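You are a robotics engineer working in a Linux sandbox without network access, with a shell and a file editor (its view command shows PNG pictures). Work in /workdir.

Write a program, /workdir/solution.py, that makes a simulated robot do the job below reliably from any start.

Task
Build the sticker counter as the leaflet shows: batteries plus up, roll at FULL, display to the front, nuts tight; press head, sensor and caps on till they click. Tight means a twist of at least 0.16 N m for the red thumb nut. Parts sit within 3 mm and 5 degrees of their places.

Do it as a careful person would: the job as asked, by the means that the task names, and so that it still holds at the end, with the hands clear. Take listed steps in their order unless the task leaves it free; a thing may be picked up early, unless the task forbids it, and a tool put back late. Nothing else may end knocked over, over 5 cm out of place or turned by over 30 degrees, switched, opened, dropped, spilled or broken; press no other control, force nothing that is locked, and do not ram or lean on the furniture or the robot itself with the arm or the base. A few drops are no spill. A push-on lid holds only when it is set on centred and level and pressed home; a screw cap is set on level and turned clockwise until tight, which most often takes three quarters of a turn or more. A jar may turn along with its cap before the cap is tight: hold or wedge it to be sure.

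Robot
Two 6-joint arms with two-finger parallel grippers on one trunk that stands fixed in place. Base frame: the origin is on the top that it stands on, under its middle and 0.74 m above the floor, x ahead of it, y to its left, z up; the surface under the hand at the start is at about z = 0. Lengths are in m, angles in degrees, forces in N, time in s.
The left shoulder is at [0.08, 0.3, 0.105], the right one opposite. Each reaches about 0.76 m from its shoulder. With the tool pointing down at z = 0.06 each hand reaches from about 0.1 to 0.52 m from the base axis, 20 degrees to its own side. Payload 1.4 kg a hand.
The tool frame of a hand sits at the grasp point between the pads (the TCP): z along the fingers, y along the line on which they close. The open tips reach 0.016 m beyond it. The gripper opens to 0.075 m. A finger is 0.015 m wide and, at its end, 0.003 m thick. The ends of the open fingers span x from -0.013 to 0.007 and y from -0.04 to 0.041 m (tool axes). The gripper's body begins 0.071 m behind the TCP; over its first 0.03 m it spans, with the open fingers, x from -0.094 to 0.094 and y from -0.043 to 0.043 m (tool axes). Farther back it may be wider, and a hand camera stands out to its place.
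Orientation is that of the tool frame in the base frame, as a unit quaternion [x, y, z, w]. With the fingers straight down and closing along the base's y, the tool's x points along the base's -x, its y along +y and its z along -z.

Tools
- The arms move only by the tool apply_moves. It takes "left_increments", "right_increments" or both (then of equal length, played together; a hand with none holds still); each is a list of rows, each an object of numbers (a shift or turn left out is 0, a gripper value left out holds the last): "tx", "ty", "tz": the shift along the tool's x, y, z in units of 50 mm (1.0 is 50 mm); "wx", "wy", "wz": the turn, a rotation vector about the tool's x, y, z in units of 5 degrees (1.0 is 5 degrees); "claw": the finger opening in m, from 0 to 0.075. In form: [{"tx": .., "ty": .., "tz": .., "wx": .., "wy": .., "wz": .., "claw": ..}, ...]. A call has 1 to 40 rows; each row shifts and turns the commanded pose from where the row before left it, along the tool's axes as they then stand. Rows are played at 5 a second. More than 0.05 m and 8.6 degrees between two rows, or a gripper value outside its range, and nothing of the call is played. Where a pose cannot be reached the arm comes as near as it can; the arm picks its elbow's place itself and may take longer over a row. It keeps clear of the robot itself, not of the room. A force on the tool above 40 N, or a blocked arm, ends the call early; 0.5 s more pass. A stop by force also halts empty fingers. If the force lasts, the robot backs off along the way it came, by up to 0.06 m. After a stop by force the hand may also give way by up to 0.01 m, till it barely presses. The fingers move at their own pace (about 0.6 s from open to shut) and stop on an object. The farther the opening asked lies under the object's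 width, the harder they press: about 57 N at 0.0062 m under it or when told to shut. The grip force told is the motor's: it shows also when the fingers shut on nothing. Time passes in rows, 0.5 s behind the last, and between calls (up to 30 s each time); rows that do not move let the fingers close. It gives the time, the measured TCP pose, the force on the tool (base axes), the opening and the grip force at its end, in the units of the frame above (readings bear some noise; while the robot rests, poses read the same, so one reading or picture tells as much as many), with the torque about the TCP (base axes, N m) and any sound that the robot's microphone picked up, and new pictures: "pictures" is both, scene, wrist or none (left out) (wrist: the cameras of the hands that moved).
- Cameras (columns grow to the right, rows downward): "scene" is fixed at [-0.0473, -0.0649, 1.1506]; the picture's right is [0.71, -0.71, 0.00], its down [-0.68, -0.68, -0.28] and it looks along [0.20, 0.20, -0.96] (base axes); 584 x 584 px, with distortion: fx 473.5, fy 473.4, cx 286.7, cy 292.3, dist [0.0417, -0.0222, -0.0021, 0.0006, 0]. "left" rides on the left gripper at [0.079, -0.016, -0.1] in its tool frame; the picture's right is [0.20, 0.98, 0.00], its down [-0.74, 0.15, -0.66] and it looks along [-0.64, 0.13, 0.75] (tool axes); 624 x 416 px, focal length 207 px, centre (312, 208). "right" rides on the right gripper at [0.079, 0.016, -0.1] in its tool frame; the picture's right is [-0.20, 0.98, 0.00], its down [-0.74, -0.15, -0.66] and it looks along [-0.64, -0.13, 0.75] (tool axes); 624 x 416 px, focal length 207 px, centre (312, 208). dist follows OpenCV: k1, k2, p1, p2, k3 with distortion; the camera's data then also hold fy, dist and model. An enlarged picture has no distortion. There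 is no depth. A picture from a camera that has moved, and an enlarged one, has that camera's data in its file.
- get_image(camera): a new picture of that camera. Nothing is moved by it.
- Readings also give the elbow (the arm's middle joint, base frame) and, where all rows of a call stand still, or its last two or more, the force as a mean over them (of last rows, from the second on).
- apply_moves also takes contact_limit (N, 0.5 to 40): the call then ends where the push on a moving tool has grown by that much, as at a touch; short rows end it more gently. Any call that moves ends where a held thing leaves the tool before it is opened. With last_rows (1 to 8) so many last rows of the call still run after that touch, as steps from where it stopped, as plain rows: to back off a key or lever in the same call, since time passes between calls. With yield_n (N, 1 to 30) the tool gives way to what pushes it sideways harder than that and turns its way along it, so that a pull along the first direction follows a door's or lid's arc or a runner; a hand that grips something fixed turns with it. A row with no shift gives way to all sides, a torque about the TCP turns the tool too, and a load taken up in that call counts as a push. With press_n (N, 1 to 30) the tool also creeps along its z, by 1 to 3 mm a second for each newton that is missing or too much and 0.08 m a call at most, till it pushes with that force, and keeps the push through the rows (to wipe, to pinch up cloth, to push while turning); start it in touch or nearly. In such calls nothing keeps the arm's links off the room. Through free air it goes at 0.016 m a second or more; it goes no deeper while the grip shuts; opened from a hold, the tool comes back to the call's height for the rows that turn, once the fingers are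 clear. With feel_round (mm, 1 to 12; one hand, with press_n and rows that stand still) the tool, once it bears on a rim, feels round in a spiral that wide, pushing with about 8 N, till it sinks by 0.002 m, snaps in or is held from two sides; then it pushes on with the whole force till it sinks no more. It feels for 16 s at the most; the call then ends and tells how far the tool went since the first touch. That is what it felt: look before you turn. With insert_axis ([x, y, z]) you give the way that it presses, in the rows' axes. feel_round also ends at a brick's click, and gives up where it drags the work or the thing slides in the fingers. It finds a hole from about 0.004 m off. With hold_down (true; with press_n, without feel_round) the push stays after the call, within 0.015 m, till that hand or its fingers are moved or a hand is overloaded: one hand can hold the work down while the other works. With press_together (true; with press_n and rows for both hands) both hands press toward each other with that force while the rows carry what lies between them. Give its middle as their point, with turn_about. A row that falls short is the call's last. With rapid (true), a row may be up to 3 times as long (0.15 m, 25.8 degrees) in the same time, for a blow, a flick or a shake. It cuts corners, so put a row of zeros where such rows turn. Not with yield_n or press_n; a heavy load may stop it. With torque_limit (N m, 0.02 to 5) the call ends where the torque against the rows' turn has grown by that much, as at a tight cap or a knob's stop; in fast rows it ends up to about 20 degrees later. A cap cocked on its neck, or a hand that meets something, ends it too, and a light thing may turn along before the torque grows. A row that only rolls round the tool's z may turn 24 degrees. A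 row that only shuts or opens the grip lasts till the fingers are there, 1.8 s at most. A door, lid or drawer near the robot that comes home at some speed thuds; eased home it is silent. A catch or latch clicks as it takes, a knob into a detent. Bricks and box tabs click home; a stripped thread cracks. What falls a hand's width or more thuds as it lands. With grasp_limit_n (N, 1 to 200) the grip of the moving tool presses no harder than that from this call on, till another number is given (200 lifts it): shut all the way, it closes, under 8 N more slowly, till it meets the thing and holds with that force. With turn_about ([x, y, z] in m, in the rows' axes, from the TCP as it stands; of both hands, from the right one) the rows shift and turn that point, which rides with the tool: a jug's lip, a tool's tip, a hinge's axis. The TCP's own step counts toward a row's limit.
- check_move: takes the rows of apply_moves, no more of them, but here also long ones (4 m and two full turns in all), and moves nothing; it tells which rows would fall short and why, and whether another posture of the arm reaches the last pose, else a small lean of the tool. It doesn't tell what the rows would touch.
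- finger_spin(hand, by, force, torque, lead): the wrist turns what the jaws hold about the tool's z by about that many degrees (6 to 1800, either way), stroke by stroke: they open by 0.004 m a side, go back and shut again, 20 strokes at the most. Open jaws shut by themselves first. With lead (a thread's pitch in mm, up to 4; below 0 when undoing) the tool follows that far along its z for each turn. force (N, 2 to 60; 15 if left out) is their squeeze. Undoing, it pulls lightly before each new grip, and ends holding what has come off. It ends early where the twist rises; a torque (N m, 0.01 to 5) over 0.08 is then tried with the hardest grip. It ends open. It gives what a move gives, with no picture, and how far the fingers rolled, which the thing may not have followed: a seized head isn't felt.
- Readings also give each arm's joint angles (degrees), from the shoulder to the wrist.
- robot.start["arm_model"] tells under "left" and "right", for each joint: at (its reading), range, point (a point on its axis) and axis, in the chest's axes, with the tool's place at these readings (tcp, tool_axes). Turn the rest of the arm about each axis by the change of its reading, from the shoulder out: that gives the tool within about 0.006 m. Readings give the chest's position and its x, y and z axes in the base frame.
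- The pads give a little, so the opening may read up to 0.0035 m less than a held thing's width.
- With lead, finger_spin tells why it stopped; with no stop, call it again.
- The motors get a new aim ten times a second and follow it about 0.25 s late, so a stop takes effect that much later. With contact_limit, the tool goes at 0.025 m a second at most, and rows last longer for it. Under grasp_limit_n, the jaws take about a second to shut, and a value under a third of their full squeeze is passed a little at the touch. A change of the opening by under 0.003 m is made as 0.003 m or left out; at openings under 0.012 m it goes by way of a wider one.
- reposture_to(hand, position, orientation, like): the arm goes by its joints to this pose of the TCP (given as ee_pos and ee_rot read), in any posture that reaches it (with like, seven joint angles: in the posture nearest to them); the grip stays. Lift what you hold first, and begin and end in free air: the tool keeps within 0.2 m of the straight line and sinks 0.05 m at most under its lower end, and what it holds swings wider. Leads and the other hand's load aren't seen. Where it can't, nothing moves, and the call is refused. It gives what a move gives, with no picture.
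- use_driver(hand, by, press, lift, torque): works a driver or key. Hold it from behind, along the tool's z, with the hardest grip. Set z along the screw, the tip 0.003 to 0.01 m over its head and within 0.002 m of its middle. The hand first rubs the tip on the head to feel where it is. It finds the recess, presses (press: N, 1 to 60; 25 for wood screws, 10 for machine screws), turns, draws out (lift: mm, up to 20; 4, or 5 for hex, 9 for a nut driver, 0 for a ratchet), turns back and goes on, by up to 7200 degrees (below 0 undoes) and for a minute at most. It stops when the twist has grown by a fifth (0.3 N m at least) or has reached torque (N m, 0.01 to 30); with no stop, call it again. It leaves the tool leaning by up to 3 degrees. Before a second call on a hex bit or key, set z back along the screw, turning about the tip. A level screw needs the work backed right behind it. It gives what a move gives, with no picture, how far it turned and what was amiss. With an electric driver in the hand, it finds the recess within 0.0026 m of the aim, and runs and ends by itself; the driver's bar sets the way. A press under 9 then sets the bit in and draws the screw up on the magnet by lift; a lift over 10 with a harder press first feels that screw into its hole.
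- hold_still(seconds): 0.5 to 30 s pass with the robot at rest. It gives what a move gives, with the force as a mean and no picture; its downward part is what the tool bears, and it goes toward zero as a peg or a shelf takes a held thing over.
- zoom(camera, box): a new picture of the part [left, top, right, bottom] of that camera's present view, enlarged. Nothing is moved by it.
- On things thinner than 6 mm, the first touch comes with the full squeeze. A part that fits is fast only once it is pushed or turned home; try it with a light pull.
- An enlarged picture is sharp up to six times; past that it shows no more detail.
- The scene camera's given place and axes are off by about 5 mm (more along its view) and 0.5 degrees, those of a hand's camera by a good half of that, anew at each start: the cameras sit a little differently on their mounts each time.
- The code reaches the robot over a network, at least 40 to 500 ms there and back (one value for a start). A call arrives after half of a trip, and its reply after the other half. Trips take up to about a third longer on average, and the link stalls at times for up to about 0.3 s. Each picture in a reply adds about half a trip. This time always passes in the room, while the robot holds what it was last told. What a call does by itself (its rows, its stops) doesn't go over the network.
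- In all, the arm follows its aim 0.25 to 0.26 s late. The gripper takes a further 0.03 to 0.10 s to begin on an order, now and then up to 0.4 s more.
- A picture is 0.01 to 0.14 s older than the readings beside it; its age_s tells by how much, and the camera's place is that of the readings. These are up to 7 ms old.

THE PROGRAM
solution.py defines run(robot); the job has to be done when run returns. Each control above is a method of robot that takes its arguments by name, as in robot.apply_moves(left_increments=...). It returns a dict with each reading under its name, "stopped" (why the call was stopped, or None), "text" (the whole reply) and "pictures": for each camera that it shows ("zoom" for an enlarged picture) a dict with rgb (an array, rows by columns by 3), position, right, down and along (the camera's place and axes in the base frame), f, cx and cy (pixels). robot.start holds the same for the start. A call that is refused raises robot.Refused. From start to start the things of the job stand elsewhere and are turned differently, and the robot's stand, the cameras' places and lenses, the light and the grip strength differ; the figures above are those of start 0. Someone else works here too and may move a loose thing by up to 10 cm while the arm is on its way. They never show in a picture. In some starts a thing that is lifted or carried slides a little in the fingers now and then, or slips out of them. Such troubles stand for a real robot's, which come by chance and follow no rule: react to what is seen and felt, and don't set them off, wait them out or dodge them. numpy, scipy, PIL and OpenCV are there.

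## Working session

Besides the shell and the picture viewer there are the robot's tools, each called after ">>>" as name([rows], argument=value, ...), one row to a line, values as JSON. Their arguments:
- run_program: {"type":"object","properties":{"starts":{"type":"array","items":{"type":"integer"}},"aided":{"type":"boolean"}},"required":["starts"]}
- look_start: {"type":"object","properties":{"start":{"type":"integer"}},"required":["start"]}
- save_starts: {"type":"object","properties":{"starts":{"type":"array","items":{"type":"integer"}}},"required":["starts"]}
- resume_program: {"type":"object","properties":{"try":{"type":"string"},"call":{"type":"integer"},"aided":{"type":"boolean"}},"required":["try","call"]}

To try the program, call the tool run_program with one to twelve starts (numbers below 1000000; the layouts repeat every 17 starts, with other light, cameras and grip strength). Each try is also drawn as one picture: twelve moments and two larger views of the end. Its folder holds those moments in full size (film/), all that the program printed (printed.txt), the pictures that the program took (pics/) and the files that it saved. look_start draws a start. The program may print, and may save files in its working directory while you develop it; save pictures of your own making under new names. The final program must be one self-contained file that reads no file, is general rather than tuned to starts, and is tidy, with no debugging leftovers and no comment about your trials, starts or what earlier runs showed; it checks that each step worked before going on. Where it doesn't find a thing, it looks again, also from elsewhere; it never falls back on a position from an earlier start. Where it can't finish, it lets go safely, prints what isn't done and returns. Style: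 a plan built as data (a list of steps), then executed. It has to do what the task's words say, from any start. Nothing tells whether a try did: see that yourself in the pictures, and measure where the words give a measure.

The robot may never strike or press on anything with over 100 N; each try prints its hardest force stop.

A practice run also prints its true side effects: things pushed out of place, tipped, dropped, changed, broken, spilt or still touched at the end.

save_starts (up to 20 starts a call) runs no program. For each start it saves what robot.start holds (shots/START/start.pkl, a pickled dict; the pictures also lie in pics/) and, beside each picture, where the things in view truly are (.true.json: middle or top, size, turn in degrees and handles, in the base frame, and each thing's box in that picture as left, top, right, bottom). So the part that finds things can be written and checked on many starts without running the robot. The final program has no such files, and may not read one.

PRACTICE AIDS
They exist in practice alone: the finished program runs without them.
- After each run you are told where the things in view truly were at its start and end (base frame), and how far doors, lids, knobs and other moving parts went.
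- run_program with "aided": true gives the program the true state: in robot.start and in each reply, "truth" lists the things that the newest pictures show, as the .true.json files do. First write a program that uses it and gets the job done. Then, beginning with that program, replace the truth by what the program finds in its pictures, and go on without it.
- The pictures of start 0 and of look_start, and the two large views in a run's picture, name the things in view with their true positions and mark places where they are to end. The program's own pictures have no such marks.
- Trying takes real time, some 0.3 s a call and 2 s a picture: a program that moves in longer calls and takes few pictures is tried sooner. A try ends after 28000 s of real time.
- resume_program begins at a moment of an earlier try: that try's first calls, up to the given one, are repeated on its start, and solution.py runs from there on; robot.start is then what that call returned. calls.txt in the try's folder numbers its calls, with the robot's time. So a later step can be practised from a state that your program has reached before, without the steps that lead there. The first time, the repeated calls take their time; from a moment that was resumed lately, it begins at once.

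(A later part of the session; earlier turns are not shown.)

```bash
cd /workdir; wc src/*; cat src/a_geom.py src/b_shapes.py src/c_models.py
```

```text
   155    719   4985 src/a_geom.py
   172   1063   7342 src/b_shapes.py
   123   1031   6715 src/c_models.py
   126    838   6282 src/d_fit.py
   148    880   6966 src/e_calib.py
   243   1745  13018 src/f_detect.py
   167    931   7876 src/g_arm.py
   140    942   7228 src/h_world.py
   254   2004  14035 src/i_plan.py
   237   1592  12928 src/j_eyes.py
   371   2326  19584 src/k_job.py
    14     50    457 src/l_run.py
  2150  14121 107416 total
"""Builds the sticker counter of the leaflet with a two-armed robot."""
import itertools
from collections import namedtuple

import cv2
import numpy as np
from scipy.ndimage import map_coordinates
from scipy.spatial import ConvexHull
from scipy.spatial.transform import Rotation

MM = 0.001
DEG = np.pi / 180
UP = np.array([0.0, 0.0, 1.0])
SIDE = {"left": 1, "right": -1}


# ---------------------------------------------------------------- poses

def rot(vector):
    return cv2.Rodrigues(np.asarray(vector, float))[0]


def pose(R=None, p=(0, 0, 0)):
    T = np.eye(4)
    T[:3, 3] = p
    if R is not None:
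        T[:3, :3] = R
    return T


def upright(x, y, z=0.0, yaw=0.0):
    return pose(rot(UP * yaw), (x, y, z))


def inv(T):
    return pose(T[:3, :3].T, -T[:3, :3].T @ T[:3, 3])


def put(T, points):
    return np.asarray(points, float) @ T[:3, :3].T + T[:3, 3]


def put_each(poses, points):
    return points @ poses[..., :3, :3].swapaxes(-1, -2) + poses[..., None, :3, 3]


def shifted(T, by):
    return pose(None, by) @ T


def twist(x):
    """The pose for a rotation vector x[:3] and a shift x[3:]."""
    return pose(rot(x[:3]), x[3:])


def untwist(T):
    return np.r_[Rotation.from_matrix(T[:3, :3]).as_rotvec(), T[:3, 3]]


def heading(T):
    return np.arctan2(T[1, 0], T[0, 0])


def wrap(angle, period=2 * np.pi):
    return (angle + period / 2) % period - period / 2


def norm(v):
    return np.linalg.norm(v, axis=-1)


def unit(v):
    return v / np.maximum(norm(v), 1e-12)[..., None]


def grid(*axes):
    return np.stack(np.meshgrid(*axes, indexing="ij"), -1).reshape(-1, len(axes))


def turn_onto(a, b):
    """The rotation vector that turns the direction a onto b."""
    return unit(np.cross(a, b)) * np.arctan2(norm(np.cross(a, b)), a @ b)


def tool_rot(yaw, lean):
    """Fingers down and closing level; they lean forward along the heading yaw."""
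    return rot(UP * yaw) @ rot([0, np.pi - lean, 0])


# ---------------------------------------------------------------- kinematics

JOINT_LOW = np.array([-148, -88, 2, -88, -88, -118]) * DEG
JOINT_HIGH = np.array([148, 118, 175, 88, 88, 118]) * DEG
JOINT_AXES = np.eye(3)[[2, 1, 1, 1, 2, 0]]
JOINT_RATES = [np.pad(np.cross(np.eye(3), axis), (0, 1)) for axis in JOINT_AXES]
LINKS = np.array([[0.02, 0, 0], [0, 0, 0.264], [0.245, 0, 0.06], [0.074, 0, 0], [0, 0, 0]])
FLANGE = pose(rot([0, np.pi / 2, 0])) @ pose(None, (0.044, 0, 0.1663))


def shoulder(side):
    return np.array([0.06, 0.3 * SIDE[side], 0.105])


def reach_to(X):
    """How far out points lie from the nearer shoulder."""
    return np.hypot(X[..., 0] - 0.06, abs(X[..., 1]) - 0.3)


def joint_frames(side, q):
    """The frames of the six joints and, last, of the tool, for joint angles q[..., 6]."""
    frames, T = [], np.eye(4)
    angles = np.moveaxis(q - [0, 0, np.pi / 2, 0, 0, 0], -1, 0)[..., None, None]
    for link, K, angle in zip([shoulder(side), *LINKS], JOINT_RATES, angles):
        T = T @ (pose(None, link) + np.sin(angle) * K + (1 - np.cos(angle)) * (K @ K))
        frames.append(T)
    return frames + [T @ FLANGE]


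def forward(side, q):
    return joint_frames(side, q)[-1]


def inverse(side, T):
    """Joint angles (elbow up) for tool poses T[..., 4, 4]; NaN where out of reach."""
    x, y, z, p = (T[..., :3, k] for k in range(4))
    w = p - 0.1663 * z - 0.044 * x - shoulder(side)
    q1 = np.arctan2(w[..., 1], w[..., 0])
    out = np.stack([np.cos(q1), np.sin(q1), 0 * q1], -1)
    across = np.cross(UP, out)
    q5 = np.arcsin(np.clip((z * across).sum(-1), -1, 1))
    pitch = np.arctan2(-z[..., 2], (z * out).sum(-1))
    q6 = np.arctan2((x * across).sum(-1), (y * across).sum(-1))
    r = np.hypot(w[..., 0], w[..., 1]) - 0.02 - 0.074 * np.cos(pitch)
    h = w[..., 2] + 0.074 * np.sin(pitch)
    d, upper, fore = np.hypot(r, h), 0.264, np.hypot(0.245, 0.06)
    with np.errstate(invalid="ignore"):
        q2 = np.arctan2(r, h) - np.arccos((upper**2 + d**2 - fore**2) / (2 * upper * d))
        q3 = np.pi - np.arccos((upper**2 + fore**2 - d**2) / (2 * upper * fore)) + np.arctan2(0.06, 0.245)
    return np.stack([q1, q2, q3, pitch + np.pi / 2 - q2 - q3, q5, q6], -1)


def joint_margin(q):
    """How far (rad) the joints are from their ends and the elbow from being straight."""
    gap = np.minimum(q - JOINT_LOW, JOINT_HIGH - q).min(-1)
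    return np.nan_to_num(np.minimum(gap, (q[..., 2] - 35 * DEG) / 2), nan=-1.0)



def body_gap(side, q):
    """How far the hand's camera and body are from where the robot holds them off its own shoulder, and a drawn-back
    elbow from swinging out beyond the arm's foot, where a wall may stand."""
    frames = joint_frames(side, q)
    X = put_each(frames[-1], np.array([[94, -21 * SIDE[side], -76], [-22, 0, -62]]) * MM) - shoulder(side)
    hand = (np.hypot(norm(X[..., :2]), (X[..., 2] - 8 * MM).clip(0)) - np.array([69, 118]) * MM).min(-1)
    return np.minimum(hand, np.where(q[..., 1] < 0, 0.375 - SIDE[side] * frames[2][..., 1, 3], 1))

# ---------------------------------------------------------------- shapes (given in mm)
# A model is a list of pieces.  A piece tells its edges and its skin as seen from an
# eye, the planes that bound it (for hiding) and its distance from points.

def spaced(a, b, step):
    n = max(2, int(norm(b - a) / step))
    return a + (b - a) * ((np.arange(n) + 0.5) / n)[:, None]


def circle(n):
    angle = np.arange(n) * 2 * np.pi / n
    return np.c_[np.cos(angle), np.sin(angle), 0 * angle]


def along_line(a, b, normal, step):
    X = spaced(a, b, step)
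    return X, np.tile(unit(b - a), (len(X), 1)), np.tile(normal, (len(X), 1))


class Piece:
    planes = None
    dark = False

    def edges(self, eye, step):
        return ()

    def skin(self, eye, step):
        return ()


class Ring(Piece):
    """The rim of a hole in a top face."""

    def __init__(self, r, z, x=0, y=0):
        self.centre, self.r = np.array([x, y, z]) * MM, r * MM

    def edges(self, eye, step):
        N = circle(int(np.clip(2 * np.pi * self.r / step, 10, 90)))
        yield self.centre + self.r * N, np.cross(UP, N), N


class Lathe(Piece):
    """A convex turned body.  Its profile runs up as (r, z) or, to name the stretch that ends there, (r, z, stuff)."""

    def __init__(self, *profile, x=0, y=0):
        self.axis, self.profile = np.array([x, y, 0]) * MM, np.array([point[:2] for point in profile]) * MM
        self.stuffs = [point[2] if len(point) > 2 else None for point in profile[1:]]
        self.normals = unit(np.diff(self.profile, axis=0))[:, ::-1] * [1, -1]
        low, (self.r, high) = self.profile[:, 1].min(), self.profile.max(0)
        self.centre, self.half = self.axis + UP * (low + high) / 2, (high - low) / 2
        N = np.r_[circle(12), [UP, -UP]]
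        self.planes = np.c_[N, N @ self.centre + np.r_[[0.9 * self.r] * 12, [self.half - 0.2 * MM] * 2]]

    def around(self, point, normals, eye, step):
        """Points round the body at a point of its profile, their radial directions and how squarely the eye sees them."""
        N = circle(int(np.clip(2 * np.pi * point[0] / step, 10, 90)))
        X = self.axis + point[0] * N + point[1] * UP
        return X, N, np.max([(unit(eye - X) * (out * N + up * UP)).sum(1) for out, up in normals], 0)

    def edges(self, eye, step):
        for k in range(1, len(self.normals)):
            X, N, facing = self.around(self.profile[k], self.normals[k - 1:k + 1], eye, step)
            yield X[facing > 0.03], np.cross(UP, N)[facing > 0.03], N[facing > 0.03]
        sight = eye - self.axis
        for (r, low), (r_high, high) in zip(self.profile, self.profile[1:]):
            if r == r_high and high - low > 2.5 * MM and norm(sight[:2]) > r:
                for k in (-1, 1):
                    n = rot(UP * k * np.arccos(r / norm(sight[:2]))) @ unit(sight * [1, 1, 0])
                    yield along_line(self.axis + r * n + low * UP, self.axis + r * n + high * UP, n, step)

    def skin(self, eye, step):
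        for a, b, normal, stuff in zip(self.profile, self.profile[1:], self.normals, self.stuffs):
            if stuff is not None:
                X, _, facing = map(np.concatenate, zip(*[self.around(p, [normal], eye, step) for p in spaced(a, b, step)]))
                yield stuff, X[facing > max(0.1, 0.6 * facing.max())]

    def distance(self, X):
        d = X - self.centre
        return gap_to_box(np.stack([norm(d[..., :2]) - self.r, abs(d[..., 2]) - self.half], -1))


def post(r, z0, z1, bevel=0, x=0, y=0):
    return Lathe((r, z0), (r, z1 - bevel), *[(r - bevel, z1)] * (bevel > 0), (0, z1), x=x, y=y)


def tube(r, height, bevel, bore, wall, end, hole):
    return Lathe((0, 0), (bore, 0, hole), (r, 0, end), (r, height - bevel, wall),
                 *[(r - bevel, height)] * (bevel > 0), (bore, height, end), (0, height, hole))


class Block(Piece):
    """A box whose edges are rounded with the radius soft; stuff names its faces across x, y and z."""

    def __init__(self, sx, sy, z0, z1, x=0, y=0, soft=0, stuff=None, dark=False):
        self.centre, self.half = np.array([x, y, (z0 + z1) / 2]) * MM, np.array([sx, sy, z1 - z0]) * MM / 2
        self.soft, self.stuff, self.dark = soft * MM, stuff, dark
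        N = np.r_[np.eye(3), -np.eye(3)]
        self.planes = np.c_[N, N @ self.centre + np.tile(self.half, 2) - 0.2 * MM - 0.45 * self.soft]

    def edges(self, eye, step):
        E, half = np.eye(3), self.half - self.soft
        for k, a, b in itertools.product(range(3), (-1, 1), (-1, 1)):
            u, v = a * E[(k + 1) % 3], b * E[(k + 2) % 3]
            middle = self.centre + half * (u + v)
            sight = (eye - middle) * (1 - E[k])
            faces = int(sight @ u > self.soft) + int(sight @ v > self.soft)
            if faces == 0 or (faces == 2 and self.soft > 1.2 * MM):
                continue
            n = unit(np.cross(E[k], sight))
            n *= np.sign(n @ (u + v))
            middle = middle + self.soft * (0.7 * (u + v) if faces == 2 else n)
            yield along_line(middle - half[k] * E[k], middle + half[k] * E[k], n, step)

    def skin(self, eye, step):
        ticks = [spaced(np.array([-h]), np.array([h]), step)[:, 0] for h in self.half]
        facing = np.sign(eye - self.centre) * self.half
        for k in np.flatnonzero(abs(eye - self.centre) > self.half + 0.2 * norm(eye - self.centre)):
            if self.stuff[k] is not None:
                yield self.stuff[k], self.centre + grid(*ticks[:k], [facing[k]], *ticks[k + 1:])

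    def distance(self, X):
        return gap_to_box(abs(X - self.centre) - self.half)


class Wire(Piece):
    """An outline given by its corners, with the direction in which the outside lies."""

    def __init__(self, corners, outward, dark=False):
        self.corners, self.outward, self.dark = np.array(corners) * MM, np.array(outward, float), dark
        self.centre = self.corners.mean(0)

    def edges(self, eye, step):
        for a, b in zip(self.corners, self.corners[1:]):
            yield along_line(a, b, self.outward, step)


class Hull(Piece):
    """A convex body that only hides things."""

    def __init__(self, corners):
        self.centre = np.mean(corners, 0) * MM
        planes = np.unique(np.round(ConvexHull(np.array(corners) * MM).equations, 6), axis=0)
        self.planes = planes * [1, 1, 1, -1]


class Shifted(Piece):
    """A piece of another model, set in at a place."""

    def __init__(self, piece, by):
        self.piece, self.by, self.centre = piece, by, piece.centre + by
        if piece.planes is not None:
            self.planes = piece.planes + np.outer(piece.planes[:, :3] @ by, [0, 0, 0, 1])

    def edges(self, eye, step):
        return ((X + self.by, D, N) for X, D, N in self.piece.edges(eye - self.by, step))


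def gap_to_box(excess):
    return norm(np.maximum(excess, 0)) + np.minimum(excess.max(-1), 0)


def hidden(model, eye, X):
    """Which of the points X the model hides from the eye."""
    out = np.zeros(len(X), bool)
    for piece in model:
        if piece.planes is not None:
            rate = (X - eye) @ piece.planes[:, :3].T
            t = (piece.planes[:, 3] - piece.planes[:, :3] @ eye) / np.where(abs(rate) < 1e-12, 1e-12, rate)
            out |= np.where(rate < 0, t, 0).max(1).clip(0) < np.where(rate >= 0, t, 1).min(1).clip(None, 1)
    return out


# ---------------------------------------------------------------- the kit and the robot

SPINDLES = [(-85, 22), (85, 22)]
PINS = [(-62, -54), (58, -54), (116, -50)]
CELLS = [(-12, 42), (12, 42)]
HOLDER, SOCKET = (0, 42), (0, -54)

BASE = [Block(279.4, 149.1, 2.1, 20, soft=3.7, dark=True), Block(45.8, 21.9, 20, 45.6, *HOLDER), Block(28.6, 32.7, 20, 29.5, *SOCKET)]
BASE += [Ring(7.5, 45.6, *at) for at in CELLS]
BASE += [piece for at in SPINDLES for piece in (post(5, 20, 85.3, 0, *at), post(4, 85.3, 100, 1, *at))]
BASE += [piece for at in PINS for piece in (post(7, 20, 34, 0, *at), post(3, 34, 78, 1, *at))]


def finger_outline(width):
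    half = width / 2 / MM
    return [Wire([(x, k * (half + y), z) for x, y, z in corners], np.multiply(outward, (1, k, 1)), dark=True)
            for k in (-1, 1) for corners, outward in (
                ([(6.15, 2.8, 16.07), (6.34, 7.7, -11.8), (6.5, 21.25, -44.45)], (0, 1, 0)),
                ([(6.33, 0, 15.45), (-4.68, 0, 15.57), (-17.37, 0.05, 1.7), (-36.6, 1.35, -19.5)], (0, -1, 0)))]


def hand_screen(width):
    """What of the hand hides the view of its own camera."""
    half = width / 2 / MM
    tip = [(7, -0.6, 16.8), (7, 3.5, 16.8), (-5.5, -0.6, 16.8), (-5.5, 3.5, 16.8)]
    waist = [(7, -0.6, -12), (7, 8.5, -12), (-31, -0.6, -12), (-31, 8.5, -12)]
    root = [(8, -0.6, -72), (8, 34, -72), (-86, -0.6, -72), (-86, 34, -72)]
    return [Hull([(x, k * (half + y), z) for x, y, z in corners])
            for k in (-1, 1) for corners in (tip + waist, waist + root)] + [Block(110, 120, -200, -62, x=-42)]


def hand_points(width):
    """Points all over the hand and its camera."""
    depths = [16, 11, 5, -2, -10, -19, -29, -40, -49, -60]
    backs = np.interp(depths, [-49, -40, -19.5, 2, 16], [-95, -60, -37, -17.4, -4.7])
    thicks = np.interp(depths, [-60, -49, -40, -12, 16], [35, 29, 20, 7.7, 2.8])
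    fingers = [grid(np.linspace(back, 6.5, 3 + int(-back / 10)), k * (width / 2 / MM + np.linspace(0, thick, 2 + int(thick / 15))), [z])
               for z, back, thick in zip(depths, backs, thicks) for k in (-1, 1)]
    return MM * np.concatenate(fingers + [
        grid(np.linspace(-94, 20, 10), np.linspace(-55, 55, 9), [-71]),
        grid([-94, -37, 20], [-55, 0, 55], [-110, -150]),
        grid([40, 60, 78, 96], [-36, -12, 12, 36], [-84, -115])])


WRIST = MM * np.r_[grid(np.linspace(40, 108, 5), np.linspace(-34, 34, 5), [100]),  # in the frame of the fourth joint
                   grid([-35, 38, 110], [-45, 45], [-45, 50])]
FINGERTIPS = grid([-4.7, 6.5], [0], [16]) * MM
IDLE_HAND = [Block(90, 100, -71, 18, x=-35), Block(225, 115, -260, -71, x=-13)]
STAND = [post(55, 0, 80), post(42, 80, 600)] + [piece for y in (-300, 300) for piece in (Block(75, 205, 0, 8, 60, y), post(30, 0, 150, 0, 60, y))]

Kind = namedtuple("Kind", "count model height radius")
KINDS = {
    "battery": Kind(2, [Lathe((0, 0), (7, 0), (7, 34.5, "green"), (7, 48, "gold"), (6.4, 48.6), (0, 48.6)),
                        Lathe((0, 48.6), (2.7, 48.6), (2.7, 50), (0, 50))], 50, 7),
    "sensor": Kind(1, [Block(22, 26, 0, 54, soft=0.4, stuff=["yellow"] * 3),
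                       *[Wire([(11, y, 15), (11, y, 54), (-11, y, 54), (-11, y, 15)], (0, y, 0)) for y in (-2, 2)]], 54, 17),
    "head": Kind(1, [Block(54.8, 31, 0, 62, soft=0.6, stuff=("side", "side", "grey")),
                     Block(45.8, 1, 38.3, 58.5, y=-15.4, stuff=(None, "display", None))], 62, 32),
    "bush": Kind(2, [tube(14, 12, 0.5, 5.35, "gold", "gold", "hole")], 12, 14),
    "platter": Kind(2, [Lathe((0, 0), (45, 0, "orange"), (45, 3.6), (44.6, 4), (0, 4, "orange")),
                        Lathe((0, 4), (12.25, 4), (12.25, 34, "orange"), (10.25, 36), (5.2, 36, "orange"), (0, 36, "hole"))], 36, 45),
    "roll": Kind(1, [tube(28.95, 34, 0, 12.65, "print", "cream", "hole"), Ring(14.5, 34)], 34, 29),
    "core": Kind(1, [tube(15.85, 34, 0, 12.7, "brown", "brown", "hole")], 34, 16),
    "flange": Kind(2, [Lathe((0, 0), (42, 0, "clear"), (42, 3), (0, 3, "clear")),
                       Lathe((0, 3), (11.9, 3), (11.9, 14.8, "blue"), (5.2, 14.8, "blue"), (0, 14.8, "hole"))], 15, 42),
    "nut": Kind(2, [Lathe((0, 1.2), (13.45, 1.2, "red"), (13.45, 12.2, "red"), (0, 12.2, "red")),
                    Lathe((6.9, 12.2), (6.9, 13), (4.2, 13, "gold"), (0, 13, "hole"))], 13, 14),
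    "roller": Kind(3, [tube(9, 36, 0.5, 3.3, "shade", "white", "bore")], 36, 9),
    "cap": Kind(3, [Lathe((0, 0), (7.4, 0, "black"), (7.4, 11.2, "black"), (0, 11.2, "black"))], 12, 7.5),
}

BOXES = ("head", "sensor")
DISCS = ("platter", "flange")
TUBES = ("bush", "roll", "core", "roller")  # alike at both ends

# How a part is held: its width (mm; a box has two), the height of the fingertips over its foot (mm), the squeeze (N).
Grasp = namedtuple("Grasp", "widths tip force")
GRASPS = {
    "battery": Grasp((14,), 31, 60), "sensor": Grasp((26, 22), 32, 60), "head": Grasp((31, 55), 38, 60),
    "bush": Grasp((28,), 3, 30), "platter": Grasp((24.5,), 16, 40), "roll": Grasp((58,), 14, 25),
    "core": Grasp((32,), 16, 12), "flange": Grasp((24,), 5.5, 40), "nut": Grasp((27,), 3, 30),
    "roller": Grasp((18,), 18, 25), "cap": Grasp((15,), 2.5, 40),
}


def half_size(kind):
    body = KINDS[kind]
    return body.model[0].half if kind in BOXES else np.array([body.radius, body.radius, body.height / 2]) * MM


def middle_of(kind, T):
    return put(T, UP * half_size(kind)[2])


def stands(T):
    return T[2, 2] > 0.97


def underside(kind, T):
    """The height of the lowest point of a part at T."""
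    reach = abs(T[2, :3]) * half_size(kind)
    return middle_of(kind, T)[2] - (reach.sum() if kind in BOXES else norm(reach[:2]) + reach[2])


def settled(kind, T, place):
    """The pose that a part falls into from the attitude T, with its middle over a place."""
    half, up = half_size(kind), T[2, :3]
    faces = np.diag(np.sign(up)) if kind in BOXES else np.array([unit(up * [1, 1, 0])] * 2 + [UP * np.sign(up[2])])
    k = (faces @ up / half).argmax()
    R = rot(turn_onto(T[:3, :3] @ faces[k], UP)) @ T[:3, :3]
    return pose(R, place + half[k] * UP - half[2] * R[:, 2])


def rests(kind, place, tipped, step):
    """The poses in which a part can stand over a place and, if tipped, lie there; their headings are step degrees apart."""
    turns = [(0, 0, 0)]
    if tipped and kind not in DISCS:
        turns += [(0, 90, 0), (180, 0, 0), (90, 0, 0), (0, -90, 0), (-90, 0, 0)][:1 if kind in TUBES else {"sensor": 3, "head": 5}.get(kind, 2)]
    for turn in turns:
        R = rot(np.multiply(turn, DEG))
        for yaw in np.arange(0, 360, step) * DEG if kind in BOXES or abs(R[2, 2]) < 0.5 else [0]:
            yield settled(kind, pose(rot(UP * yaw) @ R), place)
```

```bash
cd /workdir; cat src/k_job.py | head -n 330
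```

```text
# ---------------------------------------------------------------- the job

# at: the place on the base; gates: the heights of the part's foot at which it has to pass something; seat: that at
# which it is home (all mm); finish: what is left to do there.
Step = namedtuple("Step", "name kind at gates seat finish")
PLAN = (
    [Step(f"battery {k + 1}", "battery", at, (45.6,), 20.5, "set") for k, at in enumerate(CELLS)]
    + [Step("sensor", "sensor", SOCKET, (29.5,), 20, "click"), Step("head", "head", HOLDER, (71, 45.6), 20, "click")]
    + [Step(f"bush {k + 1}", "bush", at, (100, 85.3), 20, "set") for k, at in enumerate(SPINDLES)]
    + [Step(f"platter {k + 1}", "platter", at, (100, 85.3), 32, "set") for k, at in enumerate(SPINDLES)]
    + [Step("full roll", "roll", SPINDLES[0], (100, 68), 36, "set"), Step("empty core", "core", SPINDLES[1], (100, 68), 36, "set")]
    + [Step(f"flange {k + 1}", "flange", at, (100, 85.3), 70, "set") for k, at in enumerate(SPINDLES)]
    + [Step(f"nut {k + 1}", "nut", at, (100,), 85, "tighten") for k, at in enumerate(SPINDLES)]
    + [Step(f"roller {k + 1}", "roller", at, (78,), 34, "set") for k, at in enumerate(PINS)]
    + [Step(f"cap {k + 1}", "cap", at, (78,), 70, "click") for k, at in enumerate(PINS)]
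)
# Ever wider guesses at how a part has moved in the fingers (degrees about their line, mm along the tool's x and z),
# and the fit that is good enough to stop at.
SLIDES = [(grid([0], [0, -2, 2], [0, -2, 2]), 0.6), (grid([0], [-8, -5, -2, 2, 5, 8], [-2, 1, 4, 7, 10]), 0.6),
          (grid(np.arange(-24, 25, 7), [0], [0, 4]), 0.42), (grid(np.arange(-90, 91, 9), [-5, 0, 5], [0, 4, 8]), 0)]
HOVER = 8 * MM
TRIES = 7
PITCH, TIGHT = 1.3, 0.25  # the nuts' thread (mm a turn) and the twist to which they are turned (N m)


def on_axis(step, height, spin=0.0):
    """The pose on the base of a step's part with its foot at a height (mm)."""
    return upright(*np.multiply([*step.at, height], MM), spin)


def rise_of(step):
    """How far the hand goes straight up from a part that it has fitted."""
    return max((step.gates[0] - step.seat) * MM + HOVER, lift_of(step.kind, np.eye(4)))


class Job(Eyes):
    def __init__(self, robot):
        super().__init__(robot)
        self.fitted = {}
        self.subject = None  # the loose or held part of the step at hand

    def choose(self, step):
        """The loose part for a step, so that it and its like travel least."""
        parts = self.world.loose(step.kind)
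        goals = [(self.world.base.T @ on_axis(s, s.seat))[:3, 3] for s in PLAN[PLAN.index(step):] if s.kind == step.kind]
        if not parts:
            raise Setback(f"no {step.kind} was found")
        return min(itertools.permutations(parts),
                   key=lambda row: sum(norm(p.T[:3, 3] - g) ** 2 for p, g in zip(row, goals)) - (row[0].T[2, 3] > 0.012))[0]

    def pick(self, part, stance):
        arm, kind, width = self.arms[stance.arm], part.kind, width_of(part.kind, stance.face)
        part.T, lift = stance.rest, lift_of(kind, stance.rest) * UP
        self.travel(arm, shifted(tool_at(kind, part.T, stance.spin, stance.lean), lift), min(width + PLAY, 0.075))
        view = self.picture(arm, part.box(0.012))
        fit = observe(kind, part.T, view, 0.01, self.world.screens([part])).fit
        note('   hover', '0 sup %.2f' % fit.support, (fit.T - part.T)[:3, 3] / MM, untwist(inv(part.T) @ fit.T)[:3] / DEG)
        dev.show(view, [(part.model, fit.T)])
        if fit.support < 0.25:
            raise Setback(f"the {kind} is not where it was")
        grasp = tool_at(kind, fit.T, stance.spin, stance.lean)
        self.world.awkward.append(grasp)
        arm.move(shifted(grasp, lift))
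        if not arm.move(shifted(grasp, 2 * MM * UP), contact_limit=6) or norm((arm.T - grasp)[:3, 3]) > 0.012:
            raise Setback(f"the fingers did not get to the {kind}")
        arm.settle(grasp[:3, 3], 0.8 * MM)
        arm.grip(0.0, grasp_limit_n=GRASPS[kind].force)
        note('   gripped', arm.width / MM, 'F', arm.force)
        if abs(arm.width - width + 0.001) > 0.004:
            raise Setback(f"the fingers missed the {kind}")
        self.world.awkward.pop()
        part.grip, part.stance, part.width, arm.load = inv(arm.T) @ fit.T, stance, arm.width, part
        part.grip[1, 3] -= middle_of(kind, part.grip)[1]
        arm.shift(lift)
        arm.recentre()

    def measure_load(self, arm, view):
        """Finds how the part sits in the fingers; it may have slid or swung there."""
        part, tool, pinch = arm.load, view.T @ inv(arm.kinematics.mount), pose(None, PINCH)
        A = adjoint(inv(pinch) @ part.grip)
        prior = A.T @ spread([0.4, 1.5, 0.6], [2.5, 0.6, 2]) @ A + unspun(part.kind)
        best = (-1, None)
        for slides, enough in SLIDES:
            for swing, x, z in slides:
                T = tool @ pinch @ pose(rot([0, swing * DEG, 0]), (x * MM, 0, z * MM)) @ inv(pinch) @ part.grip
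                fit = fit_edges(part.model, T, [view], prior, (3, 2, 1), spacing=4)
                best = max(best, (fit.support - 0.002 * norm([min(abs(swing), 30), x, z]), fit), key=lambda b: b[0])
            if best[0] > enough:
                break
        note('   in hand', 'sup %.2f n %d' % (best[1].support, best[1].count), untwist(inv(pinch) @ inv(tool) @ best[1].T @ inv(part.grip) @ pinch) / np.repeat([DEG, MM], 3), len(slides))
        part.grip = inv(tool) @ best[1].T
        part.T = arm.T @ part.grip

    def put_down(self, arm, stance):
        """Lays or stands the held part on the table."""
        part, kind = arm.load, arm.load.kind
        lift = lift_of(kind, stance.rest) * UP
        self.travel(arm, shifted(tool_at(kind, stance.rest, stance.spin, stance.lean), lift))
        part.T = arm.T @ part.grip
        view = arm.picture(part.box(0.006))
        self.measure_load(arm, view)
        dev.show(view, [(part.model, part.T)])
        askew = turn_onto(part.T[:3, 2], stance.rest[:3, 2])
        if norm(askew) > stance.slack + 12 * DEG:
            raise Setback(f"the {kind} has swung in the fingers")
        if norm(askew) > stance.slack + 2 * DEG:
            arm.move(pose(rot(askew - unit(askew) * stance.slack) @ arm.T[:3, :3], arm.T[:3, 3]))
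        for limit in (4, 8):
            arm.shift(-(underside(kind, arm.T @ part.grip) + 8 * MM) * UP, 0.003, contact_limit=limit)
            note('   down at %.1f askew %.0f' % (underside(kind, arm.T @ part.grip) / MM, norm(askew) / DEG))
            if underside(kind, arm.T @ part.grip) < 8 * MM:
                self.let_go(arm, lift)
                part.T = settled(kind, part.T, middle_of(kind, part.T) * [1, 1, 0])
                return
        self.world.bare &= norm((MAP - part.T[:3, 3])[..., :2]) > 0.04
        raise Setback(f"the place for the {kind} is taken")

    def let_go(self, arm, lift):
        part = arm.load
        arm.ease()
        part.T, part.grip, arm.load = arm.T @ part.grip, None, None
        arm.grip(arm.width + RELEASE)
        arm.shift(lift)
        arm.recentre()

    def sight_base(self, views, held=()):
        """The pose of the base in the measure of the hand that took the views, the first of which is a whole one."""
        world = self.world
        model, others = world.assembly(), [(part.model, part.T) for part in [*world.loose(), *held]]
        for leeway, reaches in ((1, (8, 4, 2)), (3, (20, 12, 6, 3))):
            rough = fit_edges(model, world.base.T, views[:1], spread(leeway, 4 * leeway), reaches, others)
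            fit = fit_edges(model, rough.T, views, spread(0.5, 2), (3, 2, 1), others)
            note('   base', 'sup %.2f n %d' % (fit.support, fit.count), untwist(inv(world.base.T) @ fit.T) / np.repeat([DEG, MM], 3))
            for view in views[1:]: dev.show(view, others[len(others) - len(held):] + [(model, fit.T)])
            if fit.support > 0.35:
                return fit.T
        raise BaseMoved("the base is not where it was")

    def look_down(self, arm):
        """Measures the held part and, in the same view, the base under it."""
        part = arm.load
        part.T = arm.T @ part.grip
        views = [arm.picture(), arm.picture(np.r_[part.box(0.004), [part.T[:3, 3] - 0.035 * UP]])]
        self.measure_load(arm, views[1])
        if not stands(part.T):
            raise Setback(f"the {part.kind} has swung in the fingers")
        return self.sight_base(views, [part])

    def lower(self, arm, step, base):
        """Threads the held part through its gates till it is home or sure to slide there.  Returns the base's pose as last seen."""
        part, gates, misses, jams = arm.load, list(step.gates), 0, 0
        spin = 0 if part.kind in BOXES else heading(inv(base) @ arm.T @ part.grip)
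        home = step.seat + 2.5 if step.finish == "set" else step.gates[-1] - 3

        def tool(z):
            return base @ on_axis(step, z, spin) @ inv(part.grip)

        def height():
            return put(inv(base), (arm.T @ part.grip)[:3, 3])[2] / MM

        def say(what): off = inv(base @ on_axis(step, 0)) @ arm.T @ part.grip; note('   %s %.1f' % (what, height()), off[:2, 3] / MM, 'tilt', off[:2, 2] / DEG, 'F', arm.force, 'w %.1f' % (arm.width / MM))
        while misses < 15 and jams < 4:
            last = len(gates) == 1
            if misses % 5 < 2:
                arm.move(tool(gates[0] + 3))
                if last and not misses + jams:
                    base = self.look_down(arm)
                arm.settle(tool(gates[0] + 2.5)[:3, 3], 0.5 * MM if last else 1.0 * MM)
                say('over')
            else:
                arm.rub(tool(gates[0])[:3, 3], (0.7 * (misses % 5) - 0.1 + 0.12 * (misses // 5)) * MM)
                say('rubbed')
            way = ((step.seat - 6 if last else gates[1] + 3) - height()) * MM * base[:3, 2]
            if arm.shift(way, 0.002, contact_limit=5) and not last:
                gates, misses = gates[1:], 0
                continue
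            say('stopped at')
            if home < height() and (misses % 5 in (0, 4) or height() < gates[0] - 1.5):
                base = self.look_down(arm)
                say('seen')
            if home < height() < gates[0] - 1.5:
                arm.press(10, 4)
                arm.ease()
                say('pushed to')
            if height() <= home or (jams and step.finish == "set" and height() < step.gates[-1] - 5):
                return base
            if height() < gates[0] - 1.5:
                gates = [height(), *[gate for gate in gates[1:] if gate < height() - 4]]
                misses, jams = 0, jams + 1
            else:
                misses += 1
        raise Setback(f"the {part.kind} did not go in")

    def click(self, arm, step):
        """Presses the held part on till it clicks."""
        for force in (28, 28, 30):
            if "snap" not in arm.sounds:
                arm.press(force, 10)
                arm.ease()
        if "snap" not in arm.sounds:
            raise Setback(f"the {step.kind} did not click")

    def height_of(self, step, part, view, base, heights):
        """The height (mm), near one of the heights, at which a view shows a part in a step's place; infinite if it doesn't."""
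        others = self.world.screens([part])
        prior = spread([0.3, 0.3, 1], [0.8, 0.8, 3]) + unspun(part.kind)
        fit = max((fit_edges(part.model, base @ on_axis(step, z), [view], prior, (3, 2, 1), others, 4) for z in heights),
                  key=lambda fit: fit.support)
        note('   placed', 'sup %.2f n %d col %.2f' % (fit.support, fit.count, match(part.kind, fit.T, np.zeros((1, 3)), view, others).score[0]), put(inv(base @ on_axis(step, step.seat)), fit.T[:3, 3]) / MM)
        dev.show(view, [(part.model, fit.T)])
        return put(inv(base), fit.T[:3, 3])[2] / MM if fit.support > (0.33 if part.kind == "nut" else 0.42) else np.inf

    def take_as_fitted(self, step, part, height):
        """Books a part that was seen at a height in a step's place, if that is low enough."""
        if height < (step.gates[0] if step.finish == "tighten" else step.seat + 4):
            self.fitted[step], self.subject = part, None
            part.seat = on_axis(step, height if step.finish == "tighten" else step.seat)
            self.world.move_base(self.world.base.T)
        return step in self.fitted

    def insert(self, step, stance):
        arm, part = self.arms[stance.arm], self.subject
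        hover = (step.gates[0] - step.seat) * MM + HOVER
        self.travel(arm, shifted(tool_at(part.kind, stance.rest, stance.spin, stance.lean), hover * UP))
        arm.sounds = ""
        base = self.lower(arm, step, self.look_down(arm))
        self.world.move_base(base)
        if step.finish == "click":
            self.click(arm, step)
            part.clicked = True
        self.let_go(arm, rise_of(step) * UP)
        near = put(inv(base), part.T[:3, 3])[2] / MM if step.finish == "tighten" else step.seat
        height = self.height_of(step, part, self.picture(arm, part.box(0.012)), base, near + np.array([0, -3, 3]))
        if not self.take_as_fitted(step, part, height):
            raise Setback(f"the {part.kind} is not seen in its place")

    def tighten(self, step):
        """Screws a nut down, stroke by stroke, till the twist stops it twice, and sees that it is at its seat."""
        nut, opening = self.fitted[step], width_of("nut", 0) + RELEASE
        arm, lean, spins = plan_strokes(self.world, self.arms, nut, self.world.base.T @ on_axis(step, step.seat))
        note('   strokes', arm.side, lean / DEG, spins[[0, -1]] / DEG)
        base, middle = self.world.base.T, len(spins) // 2

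        def tool(above, spin):
            return tool_at("nut", base @ on_axis(step, step.seat + above), spin, lean)

        self.travel(arm, tool(30, spins[middle]), opening)
        base = self.sight_base([arm.picture(), arm.picture(nut.box(0.03))])
        arm.move(tool(30, spins[middle]))
        if not arm.move(tool(3, spins[middle]), contact_limit=8):
            raise Setback("the fingers met something on their way to the nut")
        reached, stops = middle, 0
        for _ in range(int(24 * np.pi / np.ptp(spins))):
            arm.play([arm.aim_for(tool(3, spin)) for spin in spins[reached::-1]])
            arm.recentre()
            arm.settle(tool(3, spins[0])[:3, 3], 1.2 * MM)
            arm.grip(0.0, grasp_limit_n=20)
            if abs(arm.width - width_of("nut", 0)) > 4 * MM:
                raise Setback("the fingers missed the nut")
            held = arm.width
            sink = 0.5 + PITCH * (spins[0] - spins) / (2 * np.pi)
            free = arm.play([arm.aim_for(tool(3 - by, spin)) for by, spin in zip(sink[1:], spins[1:])], torque_limit=TIGHT)
            reached = int(abs(wrap(spins - heading(inv(base) @ arm.T) + np.pi)).argmin())
            note('   stroke', reached, 'w %.1f' % (held / MM), (arm.T - tool(3, spins[reached]))[:3, 3] / MM, arm.force)
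            arm.grip(opening)
            stops = 0 if free else stops + 1
            if stops == 2:
                break
        arm.play([arm.aim_for(tool(4, spin)) for spin in np.linspace(spins[reached], spins[middle], abs(reached - middle) + 1)])
        arm.move(tool(30, spins[middle]))
        views = [arm.picture(), self.picture(arm, nut.box(0.03))]
        nut.seat = on_axis(step, step.seat)
        self.world.move_base(base)
        height = self.height_of(step, nut, views[1], self.sight_base(views), step.seat + np.arange(0, 11, 2.5))
        if stops < 2 or height > step.seat + 4:
            raise Setback("the nut is not tight")

    def bring(self, step):
        """Takes a part to its place, by way of the table if one grasp won't do."""
        part = self.subject = self.choose(step)
        for _ in range(5):
            goal = self.world.base.T @ on_axis(step, step.seat)
            carry = plan_carry(self.world, self.arms, part, goal, rise_of(step))
            self.pick(part, carry.start)
            if np.array_equal(carry.end.rest, goal):
                return self.insert(step, carry.end)
            self.put_down(self.arms[carry.end.arm], carry.end)
            if not stands(carry.start.rest):
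                views = self.inspect(part)
                if part not in self.world.parts:
                    break
                if part.kind == "head":
                    self.find_display(part, views)
        raise Setback(f"the {part.kind} is not ready to be fitted")

    def check_place(self, step, part):
        """Looks from two sides whether a part is on the axis of its step, and books it there."""
        for along in self.world.base.T[:3, 1::-1].T:
            views = self.look_at(put(self.world.base.T @ on_axis(step, step.seat), 0.7 * part.height * UP), part.radius + 0.04, along)
            if views:
                base = self.sight_base(views)
                height = self.height_of(step, part, views[1], base, np.arange(step.seat, step.gates[0], 3.5))
                if np.isfinite(height):
                    part.T = self.world.base.T @ on_axis(step, height)
                    self.world.parts.append(part)
                    if step.finish != "click" or part.clicked:
                        self.take_as_fitted(step, part, height)
                    return True
        return False

    def empty_hands(self):
        """Backs both hands out and puts down what they still hold."""
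        for arm in self.arms:
            if arm.load:
                arm.load.T = arm.T @ arm.load.grip
            arm.back_out()
        for arm in self.arms:
            if arm.load:
                self.put_down(arm, plan_unload(self.world, self.arms, arm))

    def recover(self, step, setback):
        """Empties the hands and finds out where the base and the step's part are now."""
        world, part = self.world, self.subject
        if isinstance(setback, BaseMoved):
            for arm in self.arms:
                arm.back_out()
            self.find_base()
        was_held = any(arm.holds() for arm in self.arms)
```

```bash
cd /workdir; cat src/k_job.py | tail -n +331; cat src/l_run.py
```

```text
        self.empty_hands()
        if was_held or step in self.fitted:
            return
        if part is not None:
            self.upset, part.grip = self.upset or part.grip is not None, None
            world.parts = [other for other in world.parts if other is not part]
            if norm((inv(world.base.T @ on_axis(step, 0)) @ part.T)[:2, 3]) < 0.03 and self.check_place(step, part):
                return
        self.search(step.kind, part and middle_of(part.kind, part.T))

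    def do(self, step):
        if step not in self.fitted:
            self.bring(step)
        if step.finish == "tighten":
            self.tighten(step)

    def persist(self, step):
        """Does a step, and after a setback recovers and tries again.  Tells whether it was done."""
        self.subject = setback = None
        for _ in range(TRIES):
            try:
                if setback:
                    self.recover(step, setback)
                self.do(step)
                return True
            except Setback as error:
                setback = error
                print(f"{step.name}: {setback}")
                dev.setback(self, step, setback)
        return False

    def leave(self):
        """Lets go of everything and takes the hands out of the way."""
        for _ in range(3):
            try:
                self.empty_hands()
                for arm in self.arms:
                    self.travel(arm, look_pose(arm, *PARK), 0.0)
                return
            except Setback as setback:
                print(f"leaving: {setback}")


def run(robot):
    job, steps = Job(robot), list(PLAN)
    for _ in range(3):
        try:
            job.survey()
            break
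        except Setback as setback:
            print(f"survey: {setback}")
    while job.world.base is not None and steps and job.persist(steps[0]):
        print(f"{steps.pop(0).name}: done")
    job.leave()
    print("Not done: " + ", ".join(step.name for step in steps) if steps else "The sticker counter is built.")
```

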